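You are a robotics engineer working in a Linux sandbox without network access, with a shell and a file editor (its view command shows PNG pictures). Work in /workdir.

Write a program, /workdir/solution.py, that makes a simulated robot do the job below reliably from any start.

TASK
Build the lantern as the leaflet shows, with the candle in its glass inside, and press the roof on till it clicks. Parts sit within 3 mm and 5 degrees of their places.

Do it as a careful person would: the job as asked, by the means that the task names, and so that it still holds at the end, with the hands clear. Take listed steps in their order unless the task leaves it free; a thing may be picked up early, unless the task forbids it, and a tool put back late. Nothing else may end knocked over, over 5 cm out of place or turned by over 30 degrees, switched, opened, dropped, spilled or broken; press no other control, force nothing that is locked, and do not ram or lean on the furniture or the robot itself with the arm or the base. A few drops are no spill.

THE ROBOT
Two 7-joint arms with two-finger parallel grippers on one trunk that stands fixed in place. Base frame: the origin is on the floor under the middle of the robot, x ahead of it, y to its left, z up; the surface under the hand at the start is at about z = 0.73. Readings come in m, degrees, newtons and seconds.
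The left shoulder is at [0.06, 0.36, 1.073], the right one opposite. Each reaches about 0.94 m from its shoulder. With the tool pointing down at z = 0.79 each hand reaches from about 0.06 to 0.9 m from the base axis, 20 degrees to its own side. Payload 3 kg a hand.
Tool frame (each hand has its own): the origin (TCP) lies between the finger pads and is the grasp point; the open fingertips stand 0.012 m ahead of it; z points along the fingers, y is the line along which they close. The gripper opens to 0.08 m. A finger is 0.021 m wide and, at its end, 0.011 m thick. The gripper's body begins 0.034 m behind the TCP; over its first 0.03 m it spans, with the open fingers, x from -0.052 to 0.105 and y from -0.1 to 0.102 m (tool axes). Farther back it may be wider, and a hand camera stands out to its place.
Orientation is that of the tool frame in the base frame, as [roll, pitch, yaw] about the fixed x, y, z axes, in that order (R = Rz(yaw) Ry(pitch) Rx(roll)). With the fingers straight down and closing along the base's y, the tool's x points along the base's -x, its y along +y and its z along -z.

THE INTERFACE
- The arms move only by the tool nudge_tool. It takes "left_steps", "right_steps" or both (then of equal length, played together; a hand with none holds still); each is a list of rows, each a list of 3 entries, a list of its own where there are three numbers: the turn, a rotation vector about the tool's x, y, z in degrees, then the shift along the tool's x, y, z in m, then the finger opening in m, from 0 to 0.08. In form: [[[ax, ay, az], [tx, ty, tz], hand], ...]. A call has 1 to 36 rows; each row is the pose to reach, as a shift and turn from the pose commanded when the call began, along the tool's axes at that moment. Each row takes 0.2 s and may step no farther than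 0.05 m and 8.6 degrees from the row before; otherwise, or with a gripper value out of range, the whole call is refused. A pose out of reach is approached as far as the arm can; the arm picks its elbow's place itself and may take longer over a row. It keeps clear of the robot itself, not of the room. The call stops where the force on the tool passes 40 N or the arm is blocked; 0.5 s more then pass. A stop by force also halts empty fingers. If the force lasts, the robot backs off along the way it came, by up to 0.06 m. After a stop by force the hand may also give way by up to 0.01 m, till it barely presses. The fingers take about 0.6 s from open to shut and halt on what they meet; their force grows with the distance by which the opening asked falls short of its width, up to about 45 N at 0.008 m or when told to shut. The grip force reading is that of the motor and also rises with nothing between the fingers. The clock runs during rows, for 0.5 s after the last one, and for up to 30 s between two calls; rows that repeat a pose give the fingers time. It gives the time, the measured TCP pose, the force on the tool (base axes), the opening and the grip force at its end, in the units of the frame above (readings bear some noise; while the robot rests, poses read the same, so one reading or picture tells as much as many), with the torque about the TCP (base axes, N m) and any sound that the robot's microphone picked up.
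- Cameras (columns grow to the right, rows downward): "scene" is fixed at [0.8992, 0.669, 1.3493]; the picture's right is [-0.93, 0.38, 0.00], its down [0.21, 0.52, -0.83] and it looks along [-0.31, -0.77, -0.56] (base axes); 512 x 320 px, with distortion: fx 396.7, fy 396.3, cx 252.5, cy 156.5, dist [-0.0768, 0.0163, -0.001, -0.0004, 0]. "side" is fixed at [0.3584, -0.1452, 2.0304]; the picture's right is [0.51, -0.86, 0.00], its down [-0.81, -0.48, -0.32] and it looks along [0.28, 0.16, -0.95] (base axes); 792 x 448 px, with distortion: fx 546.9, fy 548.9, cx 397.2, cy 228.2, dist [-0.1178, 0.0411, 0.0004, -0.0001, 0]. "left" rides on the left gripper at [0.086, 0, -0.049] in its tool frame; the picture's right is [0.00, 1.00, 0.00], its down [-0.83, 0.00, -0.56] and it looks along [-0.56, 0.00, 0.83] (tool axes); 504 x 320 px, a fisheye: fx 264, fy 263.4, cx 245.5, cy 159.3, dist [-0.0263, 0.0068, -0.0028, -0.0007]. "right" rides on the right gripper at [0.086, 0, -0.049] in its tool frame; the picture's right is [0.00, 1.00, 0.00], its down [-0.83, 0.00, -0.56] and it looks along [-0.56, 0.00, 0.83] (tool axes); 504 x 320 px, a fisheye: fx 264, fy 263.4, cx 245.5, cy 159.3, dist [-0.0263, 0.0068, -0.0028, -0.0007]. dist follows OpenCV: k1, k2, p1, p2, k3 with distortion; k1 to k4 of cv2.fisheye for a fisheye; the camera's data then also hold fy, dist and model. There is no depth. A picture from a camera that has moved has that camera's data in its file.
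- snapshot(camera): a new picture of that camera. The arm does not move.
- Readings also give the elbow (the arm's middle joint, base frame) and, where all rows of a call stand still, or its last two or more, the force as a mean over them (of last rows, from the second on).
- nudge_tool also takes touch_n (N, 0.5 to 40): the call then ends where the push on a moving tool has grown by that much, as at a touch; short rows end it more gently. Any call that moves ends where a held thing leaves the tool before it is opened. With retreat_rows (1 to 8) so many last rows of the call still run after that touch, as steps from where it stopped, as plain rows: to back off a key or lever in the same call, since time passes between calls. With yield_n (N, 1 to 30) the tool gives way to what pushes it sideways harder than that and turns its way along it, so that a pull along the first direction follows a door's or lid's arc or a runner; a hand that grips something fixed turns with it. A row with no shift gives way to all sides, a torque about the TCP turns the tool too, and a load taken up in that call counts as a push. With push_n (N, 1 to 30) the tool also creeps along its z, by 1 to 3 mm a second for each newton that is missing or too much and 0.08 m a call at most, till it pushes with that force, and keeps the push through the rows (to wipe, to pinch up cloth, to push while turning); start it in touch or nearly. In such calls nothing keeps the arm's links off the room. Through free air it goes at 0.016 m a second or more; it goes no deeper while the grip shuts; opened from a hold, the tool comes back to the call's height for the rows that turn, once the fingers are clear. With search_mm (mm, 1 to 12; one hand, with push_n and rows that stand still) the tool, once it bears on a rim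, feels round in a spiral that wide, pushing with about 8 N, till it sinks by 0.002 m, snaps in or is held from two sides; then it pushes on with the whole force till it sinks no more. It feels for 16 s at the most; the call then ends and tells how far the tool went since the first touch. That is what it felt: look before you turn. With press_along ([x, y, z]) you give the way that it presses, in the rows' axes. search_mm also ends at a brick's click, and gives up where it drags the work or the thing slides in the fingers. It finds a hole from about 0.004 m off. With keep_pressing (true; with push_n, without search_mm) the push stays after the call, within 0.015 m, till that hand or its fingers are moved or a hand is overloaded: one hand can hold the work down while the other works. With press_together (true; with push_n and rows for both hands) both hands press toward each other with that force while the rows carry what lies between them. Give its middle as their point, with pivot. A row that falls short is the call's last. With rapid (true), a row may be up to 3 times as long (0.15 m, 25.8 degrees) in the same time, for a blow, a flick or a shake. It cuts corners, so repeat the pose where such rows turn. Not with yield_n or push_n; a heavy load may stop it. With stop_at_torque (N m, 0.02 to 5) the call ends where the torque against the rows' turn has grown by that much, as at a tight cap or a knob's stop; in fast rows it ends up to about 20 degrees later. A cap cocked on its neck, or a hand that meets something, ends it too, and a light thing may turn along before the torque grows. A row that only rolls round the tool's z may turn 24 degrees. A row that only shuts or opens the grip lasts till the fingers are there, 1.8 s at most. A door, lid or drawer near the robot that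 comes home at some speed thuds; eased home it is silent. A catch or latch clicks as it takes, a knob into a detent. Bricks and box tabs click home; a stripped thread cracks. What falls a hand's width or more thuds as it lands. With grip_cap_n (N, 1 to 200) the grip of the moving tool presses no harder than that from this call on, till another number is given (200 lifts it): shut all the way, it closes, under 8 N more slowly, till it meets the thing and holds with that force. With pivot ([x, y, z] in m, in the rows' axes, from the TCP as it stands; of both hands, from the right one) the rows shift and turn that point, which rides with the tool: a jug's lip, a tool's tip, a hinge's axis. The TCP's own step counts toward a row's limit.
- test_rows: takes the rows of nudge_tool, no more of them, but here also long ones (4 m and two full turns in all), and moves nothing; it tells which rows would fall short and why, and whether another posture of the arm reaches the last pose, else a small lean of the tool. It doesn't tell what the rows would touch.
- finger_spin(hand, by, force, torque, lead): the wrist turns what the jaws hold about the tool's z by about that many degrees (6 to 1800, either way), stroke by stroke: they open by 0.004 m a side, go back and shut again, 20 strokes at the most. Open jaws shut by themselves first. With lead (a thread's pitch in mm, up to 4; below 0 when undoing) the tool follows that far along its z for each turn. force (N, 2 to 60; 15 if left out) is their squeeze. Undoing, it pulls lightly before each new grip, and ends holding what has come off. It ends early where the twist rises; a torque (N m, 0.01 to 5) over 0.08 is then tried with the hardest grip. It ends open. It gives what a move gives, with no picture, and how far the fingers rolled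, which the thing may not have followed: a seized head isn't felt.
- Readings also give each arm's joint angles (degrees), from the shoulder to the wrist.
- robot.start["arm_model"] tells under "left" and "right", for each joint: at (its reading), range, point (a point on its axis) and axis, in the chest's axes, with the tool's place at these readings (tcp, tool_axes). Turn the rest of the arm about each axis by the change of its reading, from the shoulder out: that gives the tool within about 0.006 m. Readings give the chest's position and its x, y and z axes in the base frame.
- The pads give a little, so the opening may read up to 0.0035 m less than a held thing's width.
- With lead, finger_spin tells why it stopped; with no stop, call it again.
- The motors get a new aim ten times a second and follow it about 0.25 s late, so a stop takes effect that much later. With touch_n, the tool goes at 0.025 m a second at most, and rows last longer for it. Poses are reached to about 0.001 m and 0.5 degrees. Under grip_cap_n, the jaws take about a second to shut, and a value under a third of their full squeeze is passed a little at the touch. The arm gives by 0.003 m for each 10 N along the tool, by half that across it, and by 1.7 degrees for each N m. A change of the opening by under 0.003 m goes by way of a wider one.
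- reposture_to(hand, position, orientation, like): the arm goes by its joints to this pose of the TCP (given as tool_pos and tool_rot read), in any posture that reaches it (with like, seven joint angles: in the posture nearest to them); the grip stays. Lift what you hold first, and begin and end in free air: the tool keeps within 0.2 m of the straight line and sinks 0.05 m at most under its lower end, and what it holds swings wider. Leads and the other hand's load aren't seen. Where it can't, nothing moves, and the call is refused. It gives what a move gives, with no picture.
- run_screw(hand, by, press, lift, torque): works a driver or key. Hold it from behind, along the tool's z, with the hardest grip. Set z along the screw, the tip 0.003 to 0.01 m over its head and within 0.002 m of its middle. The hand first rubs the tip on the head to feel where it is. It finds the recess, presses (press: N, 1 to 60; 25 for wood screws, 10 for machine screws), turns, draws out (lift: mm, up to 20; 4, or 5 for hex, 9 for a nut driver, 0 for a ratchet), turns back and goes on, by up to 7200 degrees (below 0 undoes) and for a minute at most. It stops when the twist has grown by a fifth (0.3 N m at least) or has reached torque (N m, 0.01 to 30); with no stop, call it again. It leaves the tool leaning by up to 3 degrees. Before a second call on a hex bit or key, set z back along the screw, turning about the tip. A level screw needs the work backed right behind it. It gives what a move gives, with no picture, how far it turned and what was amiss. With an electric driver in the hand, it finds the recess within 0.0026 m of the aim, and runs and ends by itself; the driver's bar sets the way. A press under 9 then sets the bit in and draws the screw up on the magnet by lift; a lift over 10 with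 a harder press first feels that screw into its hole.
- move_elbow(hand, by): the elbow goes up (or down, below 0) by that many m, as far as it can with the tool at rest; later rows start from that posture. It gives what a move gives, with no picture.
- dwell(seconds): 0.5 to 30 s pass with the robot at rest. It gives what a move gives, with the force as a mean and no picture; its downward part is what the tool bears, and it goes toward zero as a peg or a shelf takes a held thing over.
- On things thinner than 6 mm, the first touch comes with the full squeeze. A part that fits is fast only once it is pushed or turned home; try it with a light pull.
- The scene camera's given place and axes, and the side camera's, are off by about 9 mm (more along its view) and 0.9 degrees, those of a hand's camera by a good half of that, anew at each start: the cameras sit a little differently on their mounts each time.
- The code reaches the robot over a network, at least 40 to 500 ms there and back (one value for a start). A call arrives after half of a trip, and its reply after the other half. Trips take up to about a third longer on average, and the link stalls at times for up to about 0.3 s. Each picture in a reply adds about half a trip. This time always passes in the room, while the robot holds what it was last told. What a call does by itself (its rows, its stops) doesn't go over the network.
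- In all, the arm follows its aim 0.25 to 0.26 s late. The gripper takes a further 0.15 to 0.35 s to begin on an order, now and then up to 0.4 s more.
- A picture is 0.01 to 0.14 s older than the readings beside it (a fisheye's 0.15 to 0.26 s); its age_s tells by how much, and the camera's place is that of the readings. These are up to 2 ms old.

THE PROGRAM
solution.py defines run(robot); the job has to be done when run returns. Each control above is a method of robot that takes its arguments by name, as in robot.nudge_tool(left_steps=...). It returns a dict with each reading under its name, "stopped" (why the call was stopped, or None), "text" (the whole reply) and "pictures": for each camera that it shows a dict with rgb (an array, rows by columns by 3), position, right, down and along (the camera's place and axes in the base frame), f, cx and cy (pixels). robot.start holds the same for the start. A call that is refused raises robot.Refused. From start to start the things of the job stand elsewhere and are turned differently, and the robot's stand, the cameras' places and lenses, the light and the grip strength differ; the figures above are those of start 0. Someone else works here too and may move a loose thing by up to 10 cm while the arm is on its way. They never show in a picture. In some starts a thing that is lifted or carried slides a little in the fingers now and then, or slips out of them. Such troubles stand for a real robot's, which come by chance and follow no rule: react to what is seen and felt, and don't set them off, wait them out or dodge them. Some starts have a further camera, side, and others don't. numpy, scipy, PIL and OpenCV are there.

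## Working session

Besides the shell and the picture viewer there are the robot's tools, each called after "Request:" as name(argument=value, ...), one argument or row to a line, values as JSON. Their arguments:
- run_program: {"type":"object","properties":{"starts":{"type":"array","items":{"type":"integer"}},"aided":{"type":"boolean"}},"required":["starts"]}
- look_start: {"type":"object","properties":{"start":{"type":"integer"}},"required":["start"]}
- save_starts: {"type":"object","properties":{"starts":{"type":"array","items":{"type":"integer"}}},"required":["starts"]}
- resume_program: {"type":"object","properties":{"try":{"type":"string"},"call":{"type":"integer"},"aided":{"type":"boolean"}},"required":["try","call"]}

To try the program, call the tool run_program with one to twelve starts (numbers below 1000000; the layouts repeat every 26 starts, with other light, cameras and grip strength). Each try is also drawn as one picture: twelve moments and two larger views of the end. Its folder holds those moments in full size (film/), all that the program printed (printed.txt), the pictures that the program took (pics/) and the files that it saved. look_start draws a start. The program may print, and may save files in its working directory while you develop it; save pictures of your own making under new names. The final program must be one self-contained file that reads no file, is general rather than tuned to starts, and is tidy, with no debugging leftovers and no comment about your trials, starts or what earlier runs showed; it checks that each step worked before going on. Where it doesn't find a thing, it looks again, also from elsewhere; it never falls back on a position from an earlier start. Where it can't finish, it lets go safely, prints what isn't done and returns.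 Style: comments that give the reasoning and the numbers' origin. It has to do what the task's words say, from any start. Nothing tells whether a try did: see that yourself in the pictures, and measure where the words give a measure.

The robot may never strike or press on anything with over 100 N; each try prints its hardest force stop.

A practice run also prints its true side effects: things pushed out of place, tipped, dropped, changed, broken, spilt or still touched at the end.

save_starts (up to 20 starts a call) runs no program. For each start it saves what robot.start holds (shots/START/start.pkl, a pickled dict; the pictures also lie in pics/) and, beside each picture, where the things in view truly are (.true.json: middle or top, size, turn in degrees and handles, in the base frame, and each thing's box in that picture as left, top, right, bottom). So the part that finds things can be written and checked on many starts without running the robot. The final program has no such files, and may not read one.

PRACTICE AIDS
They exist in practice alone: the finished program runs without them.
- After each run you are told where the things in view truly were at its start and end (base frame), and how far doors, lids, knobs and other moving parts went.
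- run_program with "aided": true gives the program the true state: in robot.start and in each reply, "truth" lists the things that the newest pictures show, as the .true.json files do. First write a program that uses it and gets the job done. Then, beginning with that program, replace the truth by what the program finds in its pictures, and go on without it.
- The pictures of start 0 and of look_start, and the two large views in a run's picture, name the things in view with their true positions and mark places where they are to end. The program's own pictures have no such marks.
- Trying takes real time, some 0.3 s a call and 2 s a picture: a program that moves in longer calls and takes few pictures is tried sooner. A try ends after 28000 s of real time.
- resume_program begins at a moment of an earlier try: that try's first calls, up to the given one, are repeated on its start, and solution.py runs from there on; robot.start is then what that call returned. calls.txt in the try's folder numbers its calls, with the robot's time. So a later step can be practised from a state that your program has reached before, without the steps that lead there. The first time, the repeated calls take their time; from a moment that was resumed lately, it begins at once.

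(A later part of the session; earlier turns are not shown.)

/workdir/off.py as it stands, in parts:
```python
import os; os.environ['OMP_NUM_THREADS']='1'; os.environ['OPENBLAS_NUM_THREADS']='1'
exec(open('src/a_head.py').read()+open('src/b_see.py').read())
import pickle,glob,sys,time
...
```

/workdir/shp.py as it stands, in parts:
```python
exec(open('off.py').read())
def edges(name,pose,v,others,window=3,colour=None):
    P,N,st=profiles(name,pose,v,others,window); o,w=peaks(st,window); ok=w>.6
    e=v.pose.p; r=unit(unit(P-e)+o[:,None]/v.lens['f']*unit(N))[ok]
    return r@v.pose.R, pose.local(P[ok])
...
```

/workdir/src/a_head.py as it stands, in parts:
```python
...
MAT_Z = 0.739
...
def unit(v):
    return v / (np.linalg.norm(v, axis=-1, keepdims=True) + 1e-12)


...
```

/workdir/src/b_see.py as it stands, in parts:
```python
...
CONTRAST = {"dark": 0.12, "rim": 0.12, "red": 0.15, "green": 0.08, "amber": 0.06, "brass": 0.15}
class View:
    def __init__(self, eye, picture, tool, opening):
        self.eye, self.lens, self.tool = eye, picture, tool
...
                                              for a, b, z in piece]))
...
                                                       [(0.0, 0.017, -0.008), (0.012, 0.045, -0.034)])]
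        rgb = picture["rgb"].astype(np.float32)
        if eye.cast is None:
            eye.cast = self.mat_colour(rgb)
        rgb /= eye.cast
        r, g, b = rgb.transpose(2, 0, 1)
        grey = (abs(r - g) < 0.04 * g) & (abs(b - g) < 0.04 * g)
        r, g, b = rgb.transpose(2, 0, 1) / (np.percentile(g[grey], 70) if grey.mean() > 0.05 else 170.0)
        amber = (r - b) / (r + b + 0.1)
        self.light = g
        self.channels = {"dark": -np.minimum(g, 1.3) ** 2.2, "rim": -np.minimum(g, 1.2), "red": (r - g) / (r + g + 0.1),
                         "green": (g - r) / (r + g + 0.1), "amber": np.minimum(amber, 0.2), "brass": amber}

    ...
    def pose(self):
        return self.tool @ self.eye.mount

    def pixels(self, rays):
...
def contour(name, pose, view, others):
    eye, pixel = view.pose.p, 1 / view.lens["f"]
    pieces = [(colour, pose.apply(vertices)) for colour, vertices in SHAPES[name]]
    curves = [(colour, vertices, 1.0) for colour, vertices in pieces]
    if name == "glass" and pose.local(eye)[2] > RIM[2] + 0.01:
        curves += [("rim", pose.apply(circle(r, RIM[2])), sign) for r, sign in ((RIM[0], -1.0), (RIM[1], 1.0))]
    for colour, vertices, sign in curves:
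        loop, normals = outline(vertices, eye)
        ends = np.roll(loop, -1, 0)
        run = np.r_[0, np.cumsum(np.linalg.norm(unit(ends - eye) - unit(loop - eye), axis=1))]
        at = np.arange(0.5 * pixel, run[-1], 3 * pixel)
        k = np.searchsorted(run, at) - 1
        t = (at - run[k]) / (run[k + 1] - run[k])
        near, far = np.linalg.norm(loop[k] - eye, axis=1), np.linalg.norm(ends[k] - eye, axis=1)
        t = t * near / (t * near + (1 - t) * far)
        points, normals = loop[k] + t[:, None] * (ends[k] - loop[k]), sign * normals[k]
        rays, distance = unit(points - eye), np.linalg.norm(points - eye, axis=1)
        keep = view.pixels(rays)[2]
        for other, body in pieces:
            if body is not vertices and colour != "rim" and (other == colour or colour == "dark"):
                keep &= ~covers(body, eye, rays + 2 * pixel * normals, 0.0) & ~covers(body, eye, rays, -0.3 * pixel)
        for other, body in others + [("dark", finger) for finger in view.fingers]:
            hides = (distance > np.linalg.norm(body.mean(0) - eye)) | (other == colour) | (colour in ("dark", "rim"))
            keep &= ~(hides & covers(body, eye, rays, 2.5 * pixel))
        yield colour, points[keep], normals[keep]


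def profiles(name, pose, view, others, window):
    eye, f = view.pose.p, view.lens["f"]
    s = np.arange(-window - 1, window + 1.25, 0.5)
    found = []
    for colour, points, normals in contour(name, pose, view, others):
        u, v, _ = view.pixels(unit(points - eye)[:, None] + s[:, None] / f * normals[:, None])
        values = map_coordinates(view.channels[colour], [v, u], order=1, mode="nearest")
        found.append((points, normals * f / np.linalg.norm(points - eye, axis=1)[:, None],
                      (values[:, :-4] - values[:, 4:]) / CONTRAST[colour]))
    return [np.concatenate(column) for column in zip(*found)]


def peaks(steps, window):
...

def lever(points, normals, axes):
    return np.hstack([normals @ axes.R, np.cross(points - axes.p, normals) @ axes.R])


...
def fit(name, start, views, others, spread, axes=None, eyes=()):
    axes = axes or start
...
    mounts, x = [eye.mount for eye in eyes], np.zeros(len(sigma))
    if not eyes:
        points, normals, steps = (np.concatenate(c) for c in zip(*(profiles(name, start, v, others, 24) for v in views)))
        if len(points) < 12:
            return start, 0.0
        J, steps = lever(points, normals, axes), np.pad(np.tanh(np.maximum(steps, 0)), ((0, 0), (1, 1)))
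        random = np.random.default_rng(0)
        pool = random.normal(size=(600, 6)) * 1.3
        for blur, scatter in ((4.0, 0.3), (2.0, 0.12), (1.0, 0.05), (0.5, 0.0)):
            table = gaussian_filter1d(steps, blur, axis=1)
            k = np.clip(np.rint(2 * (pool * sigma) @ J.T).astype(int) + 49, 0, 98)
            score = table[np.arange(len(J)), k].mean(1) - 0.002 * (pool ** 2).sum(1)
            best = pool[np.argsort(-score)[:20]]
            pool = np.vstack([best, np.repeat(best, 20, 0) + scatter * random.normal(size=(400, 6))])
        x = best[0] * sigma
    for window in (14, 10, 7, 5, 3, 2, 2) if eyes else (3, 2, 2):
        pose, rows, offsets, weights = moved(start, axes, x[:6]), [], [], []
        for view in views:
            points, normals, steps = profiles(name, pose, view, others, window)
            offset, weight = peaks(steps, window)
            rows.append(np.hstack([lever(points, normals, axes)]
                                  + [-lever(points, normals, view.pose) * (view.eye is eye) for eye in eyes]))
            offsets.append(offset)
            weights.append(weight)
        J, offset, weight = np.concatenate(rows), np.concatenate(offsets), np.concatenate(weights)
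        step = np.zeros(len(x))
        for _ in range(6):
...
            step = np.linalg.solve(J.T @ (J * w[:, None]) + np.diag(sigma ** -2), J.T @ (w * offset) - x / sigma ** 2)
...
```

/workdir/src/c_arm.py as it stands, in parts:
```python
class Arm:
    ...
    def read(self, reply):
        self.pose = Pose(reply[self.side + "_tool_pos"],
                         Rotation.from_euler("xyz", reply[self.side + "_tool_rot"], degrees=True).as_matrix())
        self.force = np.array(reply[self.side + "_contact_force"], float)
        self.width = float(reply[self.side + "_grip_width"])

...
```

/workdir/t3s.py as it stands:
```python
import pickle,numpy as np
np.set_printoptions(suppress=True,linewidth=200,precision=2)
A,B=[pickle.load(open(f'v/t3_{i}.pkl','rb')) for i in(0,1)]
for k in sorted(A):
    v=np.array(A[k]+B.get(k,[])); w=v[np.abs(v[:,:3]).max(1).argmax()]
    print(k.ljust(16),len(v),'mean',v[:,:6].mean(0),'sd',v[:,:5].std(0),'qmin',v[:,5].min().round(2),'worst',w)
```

View /workdir/v/a.png

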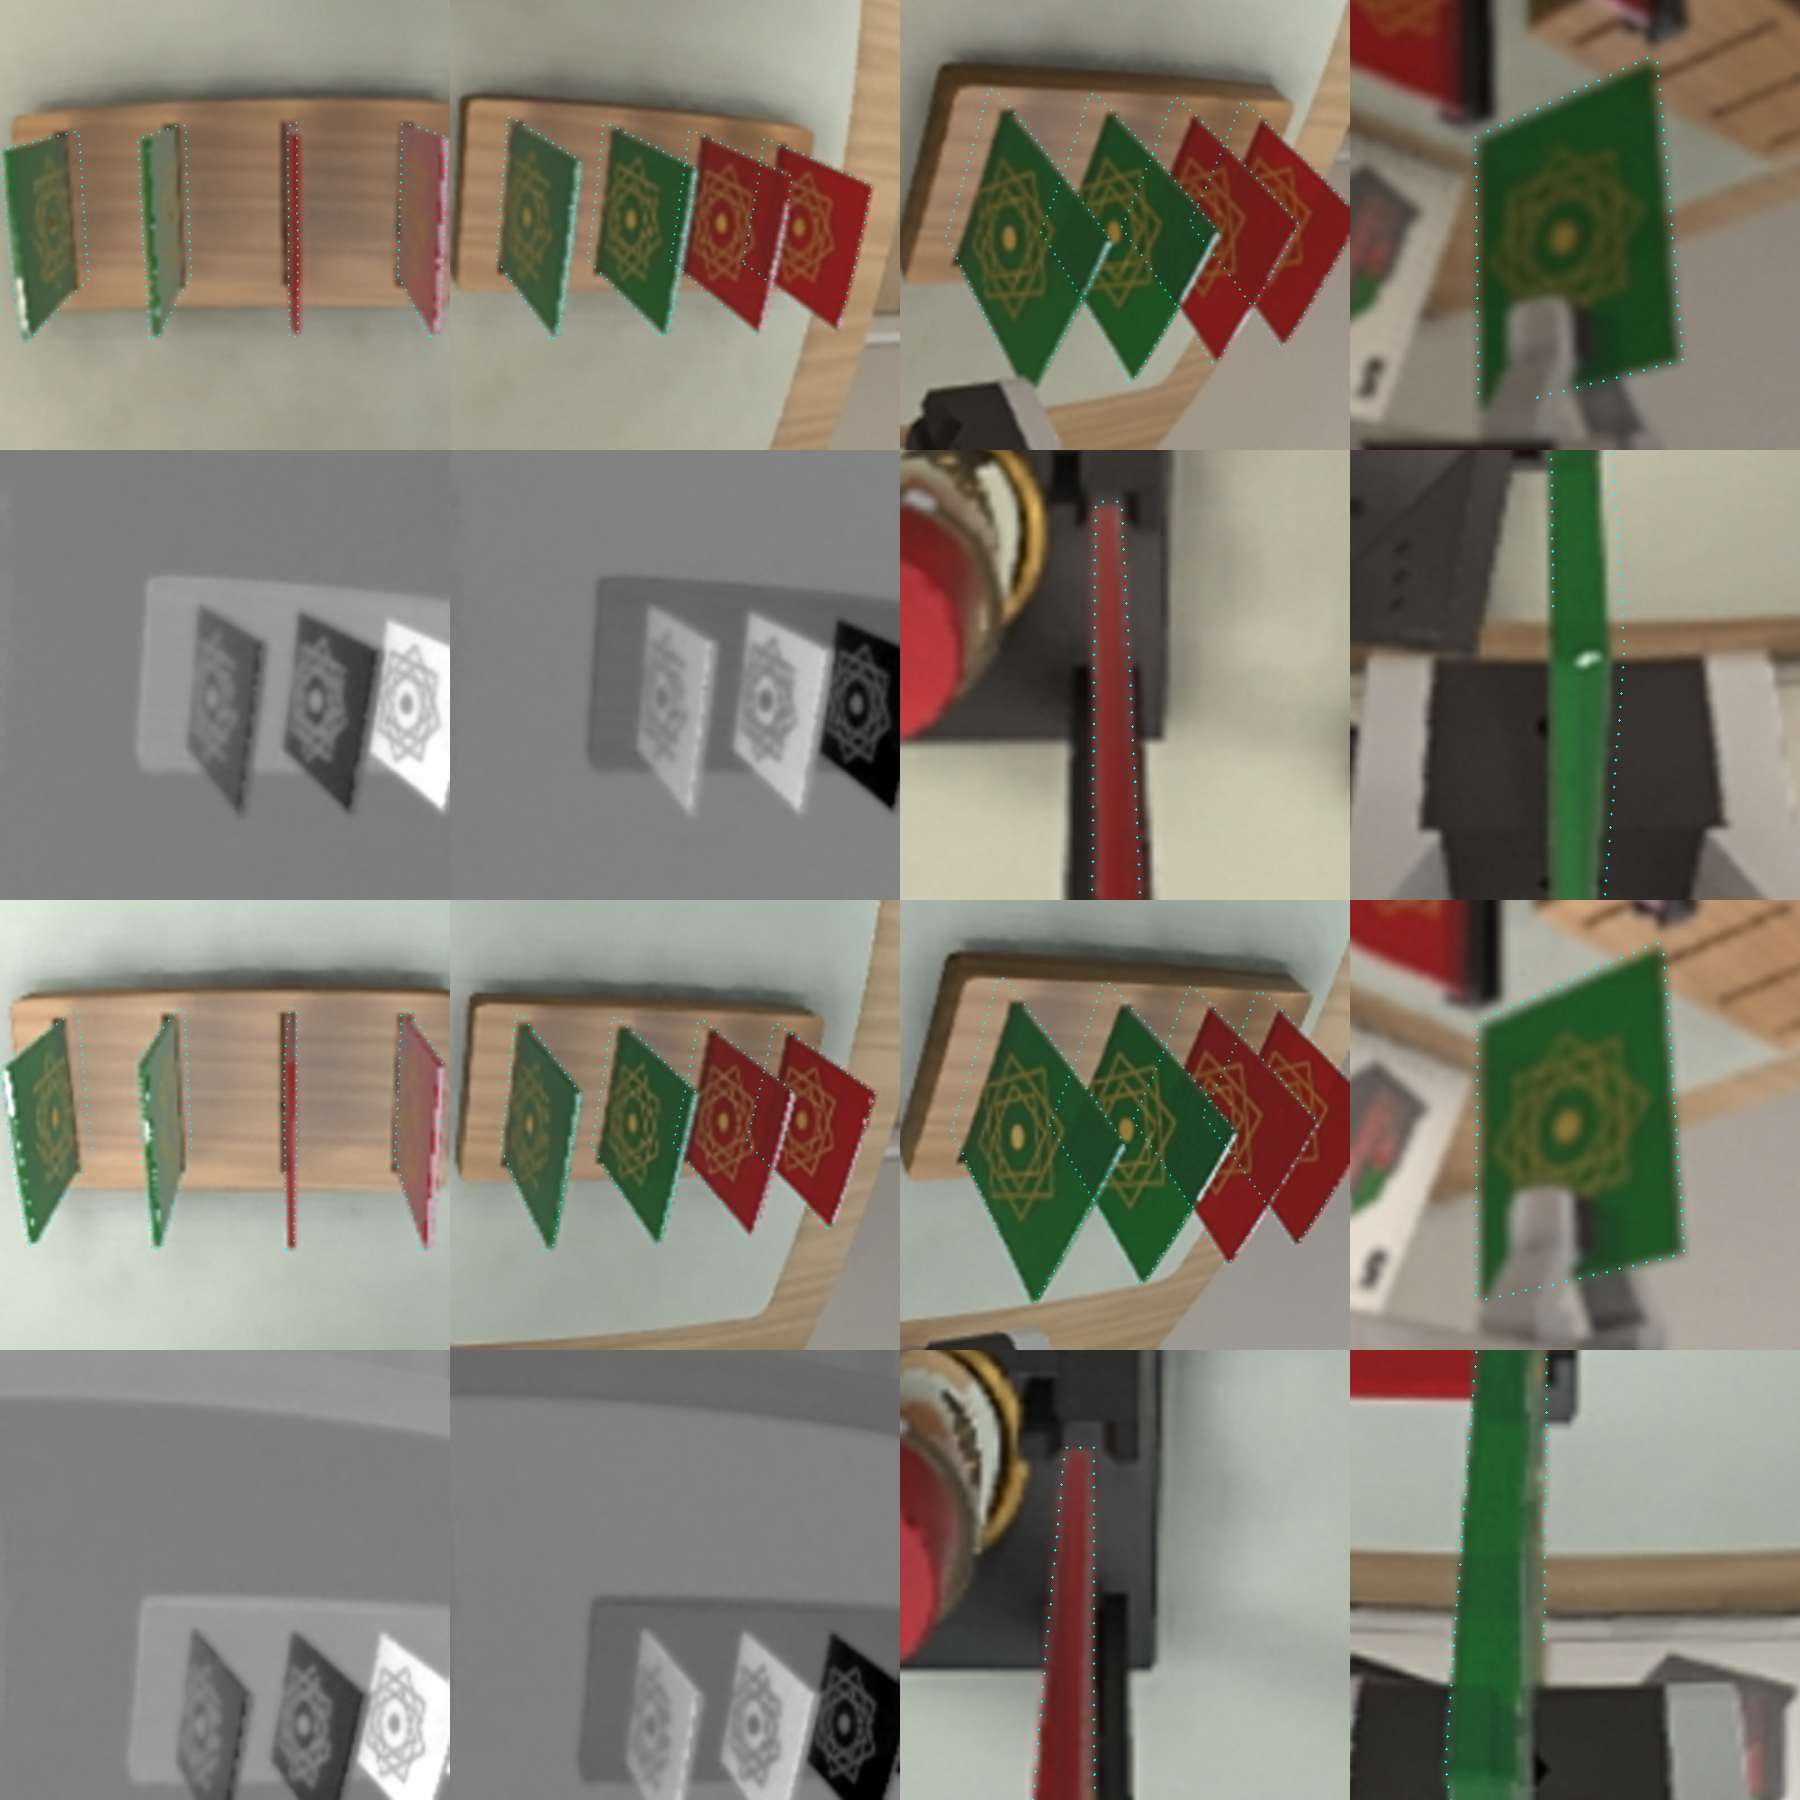

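```bash
cd /workdir; python - <<'E'
s=open('src/b_see.py').read()
a=s.index('def profiles'); b=s.index('def lever')
s=s[:a]+'''def across(image, view, points, normals, offsets):
    rays = unit(points - view.pose.p)[:, None] + offsets[..., None] / view.lens["f"] * normals[:, None]
    u, v, _ = view.pixels(rays)
    return map_coordinates(image, [v, u], order=1, mode="nearest")


def edges(name, pose, view, others, window):
    s = np.arange(-window - 1, window + 1.25, 0.5)
    found = []
    for colour, points, normals in contour(name, pose, view, others):
        values = across(view.channels[colour], view, points, normals, s)
        steps = (values[:, :-4] - values[:, 4:]) / CONTRAST[colour]
        a, b, c = steps[:, :-2], steps[:, 1:-1], steps[:, 2:]
        merit = ((b >= a) & (b > c)) * np.sqrt(np.maximum(b, 0)) * np.exp(-0.5 * (s[3:-3] / window) ** 2)
        i, k = np.arange(len(steps)), merit.argmax(1)
        a, b, c = a[i, k], b[i, k], c[i, k]
        offset = s[k + 3] + 0.25 * np.clip((a - c) / np.minimum(a - 2 * b + c, -1e-9), -1, 1)
        if colour in ("red", "green"):
            strip = np.stack([across(plane, view, points, normals, offset[:, None] + np.linspace(-2, 3, 11))
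                              for plane in view.linear], -1)
            strip -= strip[:, :1]
            outside = (strip * strip[:, -1:]).sum(-1) / ((strip[:, -1:] ** 2).sum(-1) + 1e-9)
            offset += np.clip(3.25 - 0.5 * np.clip(outside, 0, 1).sum(1), -1.0, 1.5)
        scale = view.lens["f"] / np.linalg.norm(points - view.pose.p, axis=1)
        found.append((points, normals * scale[:, None], steps, offset, np.clip(b, 0, 1) * (merit[i, k] > 0)))
    return [np.concatenate(column) for column in zip(*found)]


'''+s[b:]
s=s.replace("points, normals, steps = (np.concatenate(c) for c in zip(*(profiles(name, start, v, others, 24) for v in views)))","points, normals, steps, _, _ = map(np.concatenate, zip(*(edges(name, start, v, others, 24) for v in views)))")
s=s.replace("""            points, normals, steps = profiles(name, pose, view, others, window)
            offset, weight = peaks(steps, window)
""","""            points, normals, _, offset, weight = edges(name, pose, view, others, window)
""")
s=s.replace("self.light = g\n","self.light, self.linear = g, [r ** 2.2, g ** 2.2, b ** 2.2]\n")
s=s.replace("        keep = view.pixels(rays)[2]\n","""        keep = view.pixels(rays)[2]
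        if name in ("red", "green") and pose.tilt < 20:
            keep &= points[:, 2] > MAT_Z + 0.021
""")
open('src/b_see.py','w').write(s)
s=open('shp.py').read()
s=s.replace("def edges(name,pose,v,others,window=3,colour=None):\n    P,N,st=profiles(name,pose,v,others,window); o,w=peaks(st,window); ok=w>.6","edges0=edges\ndef edges(name,pose,v,others,window=3,colour=None):\n    P,N,st,o,w=edges0(name,pose,v,others,window); ok=w>.6")
open('shp.py','w').write(s)
E
python shp3.py candle; python t3.py 0 & python t3.py 1; wait; python t3s.py | grep -E "^(pane|rack|candle)"
```

```text
candle [17.07 20.53 51.5  16.2 ] 0.44 63
candle above     12 mean [-1.2  -0.    0.97  0.    1.61  0.78] sd [0.27 0.22 0.32 0.   0.49] qmin 0.7 worst [-1.83  0.46  0.76 -0.    2.42  0.79  0.   25.  ]
candle after     12 mean [-0.32  0.09  0.75  0.36  1.06  0.59] sd [0.95 0.37 1.04 1.18 0.72] qmin 0.5 worst [-1.23  0.08  1.96  2.05  0.85  0.59 10.   34.  ]
candle hover     13 mean [-0.3   0.04  0.01 -0.29  0.    0.72] sd [0.34 0.19 0.   0.67 0.  ] qmin 0.55 worst [-0.79  0.07  0.02  0.88  0.    0.85 10.   26.  ]
candle lifted    13 mean [-1.38  0.01  1.   -0.    1.27  0.83] sd [0.31 0.25 0.92 0.   0.43] qmin 0.75 worst [-1.97  0.3   4.05 -0.    1.07  0.89 10.   24.  ]
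pane above       48 mean [ 0.08  0.1   0.6  -0.05  0.41  0.81] sd [0.34 0.29 0.6  0.11 0.27] qmin 0.6 worst [-0.18  0.25  2.57 -0.06  0.24  0.92  7.   53.  ]
pane after       48 mean [0.09 0.01 0.55 0.03 0.71 0.69] sd [2.02 0.62 0.66 0.21 0.43] qmin 0.36 worst [-5.7  -0.39  0.13 -0.17  1.02  0.36 12.   48.  ]
pane foot both   48 mean [ 0.05  0.07  0.31 -0.07  0.47  0.82] sd [0.87 0.4  0.53 0.18 0.42] qmin 0.62 worst [-2.69 -0.38  1.88  0.22  1.43  0.76 14.   54.  ]
pane foot obs    48 mean [-0.2   0.02  0.45 -0.01  0.5   0.81] sd [0.96 0.04 0.51 0.04 0.45] qmin 0.5 worst [-1.55 -0.04  1.94  0.03  0.66  0.62 14.   54.  ]
pane hover       48 mean [-0.31 -0.   -0.02  0.04  1.64  0.77] sd [1.69 0.43 0.01 0.39 0.42] qmin 0.48 worst [-6.63 -0.1  -0.02 -0.66  1.68  0.78 13.   50.  ]
pane lifted      48 mean [ 0.21  0.11  0.65 -0.04  0.41  0.86] sd [0.4  0.29 0.73 0.1  0.35] qmin 0.61 worst [ 0.02  0.33  2.61  0.01  0.37  0.86  7.   52.  ]
rack 0           12 mean [ 0.2  -0.24 -0.04  0.29  1.93  0.87] sd [0.08 0.05 0.   0.05 0.08] qmin 0.78 worst [ 0.35 -0.24 -0.04  0.23  1.78  0.95  4.   32.  ]
rack 1           12 mean [ 0.34  0.02 -0.01  0.34  1.81  0.82] sd [0.2  0.16 0.01 0.07 0.1 ] qmin 0.74 worst [ 0.86  0.12 -0.01  0.36  1.87  0.74 10.   36.  ]
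rack 2           12 mean [-0.07 -0.12 -0.02  0.07  1.36  0.82] sd [0.17 0.27 0.01 0.07 0.36] qmin 0.73 worst [-0.42 -0.9  -0.    0.26  0.48  0.81 13.   32.  ]
rack 3           12 mean [ 0.27  0.06 -0.01  0.09  1.33  0.85] sd [0.12 0.16 0.01 0.05 0.14] qmin 0.79 worst [ 0.56 -0.18 -0.   -0.    1.5   0.84 10.   36.  ]
```

```bash
cd /workdir && ls && wc -l src/* && cat src/a_head.py src/b_see.py
```

```text
ana1.py
base.py
colst.py
ff.pkl
ff2.py
ff3.py
fitframe.py
geo.py
off.py
pics
plan_test.py
runs
sheet.py
shots
shp.py
shp2.py
shp3.py
solution.py
src
start0
t1.py
t2.py
t3.py
t3s.py
tl.py
v
vw.py
vw2.py
   65 src/a_head.py
  192 src/b_see.py
   60 src/c_arm.py
   28 src/d_plan.py
    5 src/dbg.py
  131 src/exp1.py
   31 src/tmp_cl.py
  512 total
import itertools
import math

import cv2
import numpy as np
from scipy.ndimage import gaussian_filter1d, map_coordinates
from scipy.spatial import ConvexHull
from scipy.spatial.transform import Rotation

UP = np.array([0.0, 0.0, 1.0])
MAT_Z = 0.739
SHOULDER = {"left": np.array([0.06, 0.36, 1.073]), "right": np.array([0.06, -0.36, 1.073])}
SIDE = {"left": 1.0, "right": -1.0}


def turn(axis, degrees):
    return Rotation.from_euler(axis, degrees, degrees=True).as_matrix()


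def unit(v):
    return v / (np.linalg.norm(v, axis=-1, keepdims=True) + 1e-12)


def wrap(degrees, period=360.0):
    return (degrees + period / 2) % period - period / 2


class Pose:
    def __init__(self, p=(0.0, 0.0, 0.0), R=None):
        self.p = np.array(p, float)
        self.R = np.eye(3) if R is None else R

    def __matmul__(self, other):
        return Pose(self.p + self.R @ other.p, self.R @ other.R)

    def inverse(self):
        return Pose(-self.R.T @ self.p, self.R.T)

    def apply(self, points):
        return np.asarray(points) @ self.R.T + self.p

    def local(self, points):
        return (np.asarray(points) - self.p) @ self.R

    def raised(self, dz):
        return Pose(self.p + dz * UP, self.R)

    def at_height(self, z):
        return self.raised(z - self.p[2])

    @property
    def yaw(self):
        return math.degrees(math.atan2(self.R[1, 0] - self.R[0, 1], self.R[0, 0] + self.R[1, 1]))

    @property
    def tilt(self):
        return math.degrees(math.acos(np.clip(self.R[2, 2], -1, 1)))


def hand_axes(yaw, lean=0.0):
    return turn("z", yaw) @ turn("y", -lean) @ np.diag([-1.0, 1.0, -1.0])


def hand_yaw(R):
    return math.degrees(math.atan2(-R[0, 1], R[1, 1]))
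MOUNT = Pose([0.086, 0.0, -0.049], turn("y", -34.2) @ turn("z", 90))


def block(xs, ys, zs):
    return np.array(list(itertools.product(xs, ys, zs)), float)


def circle(radius, z, n=40):
    a = np.arange(n) * 2 * math.pi / n
    return np.column_stack([radius * np.cos(a), radius * np.sin(a), np.full(n, z)])


def turned(*profile):
    return np.vstack([circle(r, z) for r, z in profile])


def squared(*profile):
    return np.vstack([block((-h, h), (-h, h), (z,)) for h, z in profile])


POSTS = [np.vstack([block((0.0321 * i, 0.046 * i), (0.0321 * j, 0.046 * j), (0.011, 0.098)),
                    block((0.0321 * i, 0.0452 * i), (0.0321 * j, 0.0452 * j), (0.102,))]) for i in (-1, 1) for j in (-1, 1)]
PLATE = np.vstack([block((-a, a), (-b, b), (0.0036, 0.011)) for a, b in ((0.052, 0.0507), (0.0507, 0.052))])
SHAPES = {
    "frame": [("dark", piece) for piece in [PLATE] + POSTS],
    "glass": [("amber", turned((0.0215, 0.0013), (0.0219, 0.0403)))],
    "candle": [("red", turned((0.0168, 0.0209), (0.0168, 0.0514), (0.0158, 0.0524)))],
    "red": [("red", block((-0.0355, 0.0355), (-0.0015, 0.0015), (0.0, 0.089)))],
    "green": [("green", block((-0.0355, 0.0355), (-0.0015, 0.0015), (0.0, 0.089)))],
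    "roof": [("dark", squared((0.0499, 0.0), (0.0519, 0.0067), (0.0519, 0.0093), (0.042, 0.012))),
             ("dark", squared((0.042, 0.012), (0.012, 0.038))),
             ("brass", turned((0.01, 0.0453), (0.01, 0.058), (0.006, 0.062)))],
}
RIM = (0.0193, 0.0219, 0.0403)
CONTRAST = {"dark": 0.12, "rim": 0.12, "red": 0.15, "green": 0.08, "amber": 0.06, "brass": 0.15}


class View:
    def __init__(self, eye, picture, tool, opening):
        self.eye, self.lens, self.tool = eye, picture, tool
        self.fingers = [tool.apply(np.vstack([block((-0.0105, 0.0105), (s * (opening / 2 + a), s * (opening / 2 + b)), (z,))
                                              for a, b, z in piece]))
                        for s in (-1, 1) for piece in ([(0.0, 0.015, 0.011), (0.0, 0.017, -0.01)],
                                                       [(0.0, 0.017, -0.008), (0.012, 0.045, -0.034)])]
        rgb = picture["rgb"].astype(np.float32)
        if eye.cast is None:
            eye.cast = self.mat_colour(rgb)
        rgb /= eye.cast
        r, g, b = rgb.transpose(2, 0, 1)
        grey = (abs(r - g) < 0.04 * g) & (abs(b - g) < 0.04 * g)
        r, g, b = rgb.transpose(2, 0, 1) / (np.percentile(g[grey], 70) if grey.mean() > 0.05 else 170.0)
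        amber = (r - b) / (r + b + 0.1)
        self.light, self.linear = g, [r ** 2.2, g ** 2.2, b ** 2.2]
        self.channels = {"dark": -np.minimum(g, 1.3) ** 2.2, "rim": -np.minimum(g, 1.2), "red": (r - g) / (r + g + 0.1),
                         "green": (g - r) / (r + g + 0.1), "amber": np.minimum(amber, 0.2), "brass": amber}

    def mat_colour(self, rgb):
        u, v, seen = self.pixels(block(np.arange(0.62, 0.88, 0.01), np.arange(-0.3, 0.3, 0.01), (MAT_Z,)) - self.pose.p)
        c = rgb[v[seen].astype(int), u[seen].astype(int)]
        c = c[c[:, 1] > 0.75 * np.percentile(c[:, 1], 80)]
        warm = c[:, 0] / c[:, 2]
        c = np.median(c[warm < 1.1 * np.percentile(warm, 20)], 0)
        return c / c[1]

    @property
    def pose(self):
        return self.tool @ self.eye.mount

    def pixels(self, rays):
        x, y, z = np.moveaxis(rays @ self.pose.R, -1, 0)
        r = np.hypot(x, y) + 1e-12
        angle = np.arctan2(r, z)
        scale = angle / r * np.polyval([*self.lens["dist"][::-1], 1.0], angle ** 2)
        u, v = self.lens["cx"] + self.lens["f"] * scale * x, self.lens["cy"] + self.lens["fy"] * scale * y
        rows, columns = self.lens["rgb"].shape[:2]
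        return u, v, (angle < 1.0) & (u > 1) & (u < columns - 2) & (v > 1) & (v < rows - 2)


def outline(vertices, eye):
    rays = vertices - eye
    ahead = unit(unit(rays).mean(0))
    a = unit(np.cross(ahead, [0.31, 0.57, 0.76]))
    flat = rays @ np.column_stack([a, np.cross(ahead, a)]) / np.maximum(rays @ ahead, 1e-4)[:, None]
    loop = vertices[cv2.convexHull(flat.astype(np.float32), returnPoints=False)[:, 0]]
    normals = unit(np.cross(loop - eye, np.roll(loop, -1, 0) - eye))
    return loop, normals * -np.sign(normals @ ahead)[:, None]


def covers(vertices, eye, rays, margin):
    return (rays @ outline(vertices, eye)[1].T).max(-1) < margin


def contour(name, pose, view, others):
    eye, pixel = view.pose.p, 1 / view.lens["f"]
    pieces = [(colour, pose.apply(vertices)) for colour, vertices in SHAPES[name]]
    curves = [(colour, vertices, 1.0) for colour, vertices in pieces]
    if name == "glass" and pose.local(eye)[2] > RIM[2] + 0.01:
        curves += [("rim", pose.apply(circle(r, RIM[2])), sign) for r, sign in ((RIM[0], -1.0), (RIM[1], 1.0))]
    for colour, vertices, sign in curves:
        loop, normals = outline(vertices, eye)
        ends = np.roll(loop, -1, 0)
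        run = np.r_[0, np.cumsum(np.linalg.norm(unit(ends - eye) - unit(loop - eye), axis=1))]
        at = np.arange(0.5 * pixel, run[-1], 3 * pixel)
        k = np.searchsorted(run, at) - 1
        t = (at - run[k]) / (run[k + 1] - run[k])
        near, far = np.linalg.norm(loop[k] - eye, axis=1), np.linalg.norm(ends[k] - eye, axis=1)
        t = t * near / (t * near + (1 - t) * far)
        points, normals = loop[k] + t[:, None] * (ends[k] - loop[k]), sign * normals[k]
        rays, distance = unit(points - eye), np.linalg.norm(points - eye, axis=1)
        keep = view.pixels(rays)[2]
        if name in ("red", "green") and pose.tilt < 20:
            keep &= points[:, 2] > MAT_Z + 0.021
        for other, body in pieces:
            if body is not vertices and colour != "rim" and (other == colour or colour == "dark"):
                keep &= ~covers(body, eye, rays + 2 * pixel * normals, 0.0) & ~covers(body, eye, rays, -0.3 * pixel)
        for other, body in others + [("dark", finger) for finger in view.fingers]:
            hides = (distance > np.linalg.norm(body.mean(0) - eye)) | (other == colour) | (colour in ("dark", "rim"))
            keep &= ~(hides & covers(body, eye, rays, 2.5 * pixel))
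        yield colour, points[keep], normals[keep]


def across(image, view, points, normals, offsets):
    rays = unit(points - view.pose.p)[:, None] + offsets[..., None] / view.lens["f"] * normals[:, None]
    u, v, _ = view.pixels(rays)
    return map_coordinates(image, [v, u], order=1, mode="nearest")


def edges(name, pose, view, others, window):
    s = np.arange(-window - 1, window + 1.25, 0.5)
    found = []
    for colour, points, normals in contour(name, pose, view, others):
        values = across(view.channels[colour], view, points, normals, s)
        steps = (values[:, :-4] - values[:, 4:]) / CONTRAST[colour]
        a, b, c = steps[:, :-2], steps[:, 1:-1], steps[:, 2:]
        merit = ((b >= a) & (b > c)) * np.sqrt(np.maximum(b, 0)) * np.exp(-0.5 * (s[3:-3] / window) ** 2)
        i, k = np.arange(len(steps)), merit.argmax(1)
        a, b, c = a[i, k], b[i, k], c[i, k]
        offset = s[k + 3] + 0.25 * np.clip((a - c) / np.minimum(a - 2 * b + c, -1e-9), -1, 1)
        if colour in ("red", "green"):
            strip = np.stack([across(plane, view, points, normals, offset[:, None] + np.linspace(-2, 3, 11))
                              for plane in view.linear], -1)
            strip -= strip[:, :1]
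            outside = (strip * strip[:, -1:]).sum(-1) / ((strip[:, -1:] ** 2).sum(-1) + 1e-9)
            offset += np.clip(3.25 - 0.5 * np.clip(outside, 0, 1).sum(1), -1.0, 1.5)
        scale = view.lens["f"] / np.linalg.norm(points - view.pose.p, axis=1)
        found.append((points, normals * scale[:, None], steps, offset, np.clip(b, 0, 1) * (merit[i, k] > 0)))
    return [np.concatenate(column) for column in zip(*found)]


def lever(points, normals, axes):
    return np.hstack([normals @ axes.R, np.cross(points - axes.p, normals) @ axes.R])


def moved(pose, axes, twist):
    return axes @ Pose(twist[:3], Rotation.from_rotvec(twist[3:]).as_matrix()) @ axes.inverse() @ pose


def fit(name, start, views, others, spread, axes=None, eyes=()):
    axes = axes or start
    sigma = np.r_[np.array(spread[:3]) / 1000, np.radians(spread[3:]), [0.004, 0.004, 0.008, 0.008, 0.008, 0.008] * len(eyes)]
    mounts, x = [eye.mount for eye in eyes], np.zeros(len(sigma))
    if not eyes:
        points, normals, steps, _, _ = map(np.concatenate, zip(*(edges(name, start, v, others, 24) for v in views)))
        if len(points) < 12:
            return start, 0.0
        J, steps = lever(points, normals, axes), np.pad(np.tanh(np.maximum(steps, 0)), ((0, 0), (1, 1)))
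        random = np.random.default_rng(0)
        pool = random.normal(size=(600, 6)) * 1.3
        for blur, scatter in ((4.0, 0.3), (2.0, 0.12), (1.0, 0.05), (0.5, 0.0)):
            table = gaussian_filter1d(steps, blur, axis=1)
            k = np.clip(np.rint(2 * (pool * sigma) @ J.T).astype(int) + 49, 0, 98)
            score = table[np.arange(len(J)), k].mean(1) - 0.002 * (pool ** 2).sum(1)
            best = pool[np.argsort(-score)[:20]]
            pool = np.vstack([best, np.repeat(best, 20, 0) + scatter * random.normal(size=(400, 6))])
        x = best[0] * sigma
    for window in (14, 10, 7, 5, 3, 2, 2) if eyes else (3, 2, 2):
        pose, rows, offsets, weights = moved(start, axes, x[:6]), [], [], []
        for view in views:
            points, normals, _, offset, weight = edges(name, pose, view, others, window)
            rows.append(np.hstack([lever(points, normals, axes)]
                                  + [-lever(points, normals, view.pose) * (view.eye is eye) for eye in eyes]))
            offsets.append(offset)
            weights.append(weight)
        J, offset, weight = np.concatenate(rows), np.concatenate(offsets), np.concatenate(weights)
        step = np.zeros(len(x))
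        for _ in range(6):
            w = 0.3 * weight / (1 + ((offset - J @ step) / (0.25 * window)) ** 2)
            step = np.linalg.solve(J.T @ (J * w[:, None]) + np.diag(sigma ** -2), J.T @ (w * offset) - x / sigma ** 2)
        x += step
        for i, eye in enumerate(eyes):
            eye.mount = mounts[i] @ moved(Pose(), Pose(), x[6 + 6 * i:12 + 6 * i])
    return moved(start, axes, x[:6]), float(np.sum(weight * (abs(offset - J @ step) < 1.0)) / (len(J) + 5))
```

```bash
cd /workdir && cat src/c_arm.py src/d_plan.py src/tmp_cl.py
```

```text
class Arm:
    def __init__(self, robot, side):
        self.robot, self.side = robot, side
        self.read(robot.start)
        self.aim = self.pose
        self.opening = min(self.width, 0.08)

    def read(self, reply):
        self.pose = Pose(reply[self.side + "_tool_pos"],
                         Rotation.from_euler("xyz", reply[self.side + "_tool_rot"], degrees=True).as_matrix())
        self.force = np.array(reply[self.side + "_contact_force"], float)
        self.width = float(reply[self.side + "_grip_width"])

    def rows(self, way, step, rest):
        poses, last = [], self.aim
        for goal in way:
            yaw0, yaw1 = (wrap(hand_yaw(q.R) + 60 * SIDE[self.side]) - 60 * SIDE[self.side] for q in (last, goal))
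            a, b = turn("z", -yaw0) @ last.R, turn("z", -yaw1) @ goal.R
            swing = Rotation.from_matrix(b @ a.T).as_rotvec()
            angle = math.hypot(yaw1 - yaw0, np.degrees(np.linalg.norm(swing)))
            n = max(1, math.ceil(np.linalg.norm(goal.p - last.p) / step), math.ceil(angle / 7.8))
            for t in np.arange(1, n + 1) / n:
                R = turn("z", yaw0 + t * (yaw1 - yaw0)) @ Rotation.from_rotvec(t * swing).as_matrix() @ a
                poses.append(Pose(last.p + t * (goal.p - last.p), R))
            last = goal
        return poses + [last] * rest

    def encode(self, poses):
        steps = [self.aim.inverse() @ q for q in poses]
        return [[Rotation.from_matrix(s.R).as_rotvec(degrees=True).tolist(), s.p.tolist(), float(self.opening)]
                for s in steps]

    def go(self, *way, opening=None, step=0.045, rest=0, **options):
        if opening is not None:
            self.opening = opening
        poses = self.rows(way or [self.aim], step, rest)
        for i in range(0, len(poses), 36):
            part, first = poses[i:i + 36], self.aim
            reply = self.robot.nudge_tool(**{self.side + "_steps": self.encode(part)}, **options)
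            self.read(reply)
            self.aim = part[-1]
            if reply["stopped"] or "out of reach" in reply["text"]:
                self.aim = self.pose
                if "on the row's line" in reply["text"]:
                    line = unit(part[-1].p - first.p)
                    self.aim = Pose(first.p + line * (line @ (self.pose.p - first.p)), part[-1].R)
            LOG(self, reply)
            if reply["stopped"]:
                break
        return reply

    def settle(self, goal, within=0.0005):
        reply = self.go(goal, rest=1)
        for _ in range(5):
            miss = goal.p - self.pose.p
            twist = Rotation.from_matrix(goal.R @ self.pose.R.T).as_rotvec()
            if reply["stopped"] or (np.linalg.norm(miss * [1, 1, 0.5]) < within and np.linalg.norm(twist) < 0.008):
                break
            reply = self.go(Pose(self.aim.p + 0.7 * miss, Rotation.from_rotvec(0.7 * twist).as_matrix() @ self.aim.R), rest=1)
        return reply
def reach_margin(side, p, R):
    d = p - 0.207 * R[..., :, 2] - SHOULDER[side]
    along = np.sum(d * R[..., :, 2], -1)
    across = np.sqrt(np.maximum(np.sum(d * d, -1) - along ** 2, 0))
    return 0.7194 - np.hypot(across - 0.088, along)


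def wrist_allows(side, p, R):
    heading = math.degrees(math.atan2(*(p - SHOULDER[side])[1::-1]))
    return abs(wrap(hand_yaw(R) - heading + 45 * SIDE[side])) < 150


def hand_capsules(opening):
    capsules = [((0, -0.06, -0.0745), (0, 0.06, -0.0745), 0.05),
                ((0.086, 0, -0.049), (0.03, 0, -0.08), 0.021),
                ((0, 0, -0.13), (0, 0, -0.28), 0.07)]
    for s in (-1, 1):
        capsules.append(((0, s * (opening / 2 + 0.004), 0.002), (0, s * (opening / 2 + 0.016), -0.034), 0.011))
    return [(np.array(a, float), np.array(b, float), r) for a, b, r in capsules]


def clearance(tool, opening, cloud):
    points = tool.local(cloud)
    least = 1.0
    for a, b, r in hand_capsules(opening):
        t = np.clip((points - a) @ (b - a) / ((b - a) @ (b - a)), 0, 1)
        least = min(least, np.sqrt(np.min(np.sum((points - a - t[:, None] * (b - a)) ** 2, 1))) - r)
    return least

def cloud_of(t):
    n=t['name'].split()[-1]; c=np.array(t['centre']); P=[]
    if n=='frame':
        for sx,sy,a,b,z in itertools.product((-1,1),(-1,1),(.032,.046),(.032,.046),np.arange(.102,0,-.012)): P.append([sx*a,sy*b,z])
    if n=='pane':
        for x,z in itertools.product(np.linspace(-.0355,.0355,7),np.arange(.089,0,-.02)): P.append([x,0,z])
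    if n=='roof':
        for a in np.radians(np.arange(0,360,45)):
            k=1/max(abs(np.cos(a)),abs(np.sin(a)))
            for r,z in((.01,.062),(.01,.048),(.03*k,.025),(.052*k,.008)): P.append([r*np.cos(a),r*np.sin(a),z])
    if n in('glass','candle'):
        for a in np.radians(np.arange(0,360,30)): P.append([t['size'][0]/2*np.cos(a),t['size'][0]/2*np.sin(a),t['size'][2]])
    if not P: return np.zeros((0,3))
    return Pose([c[0],c[1],MAT_Z],turn('z',t['yaw'])).apply(P)
def leaflet(F):
    return np.array([[F[0]+.245+k*.12,F[1]+y,.73+k*.265] for k in np.linspace(0,1,10) for y in np.arange(-.3,.3,.03)])
def grasps(t,T,z,opening):
    F=[u for u in T if 'frame' in u['name']][0]['centre']
    cloud=np.vstack([cloud_of(u) for u in T if u is not t]+[leaflet(F)])
    p=np.r_[t['centre'][:2],z]; cloud=cloud[np.linalg.norm(cloud[:,:2]-p[:2],axis=1)<.22]
    cloud=np.vstack([cloud,[[0,0,0]]]); out=[]
    for side in SIDE:
        for yaw in range(-180,180,5):
            for lean in range(-25,41,5):
                R=hand_axes(yaw,lean)
                m=min(reach_margin(side,p,R),reach_margin(side,p+.1*UP,R))
                if m<.008 or not wrist_allows(side,p,R): continue
                c=clearance(Pose(p,R),opening,cloud)
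                out.append((min(c,.012)*1e3+min(m,.03)*100-abs(lean)*.15-abs(yaw)*.01,side,yaw,lean,round(c*1e3,1),round(m*1e3)))
    return sorted(out,reverse=True)
```

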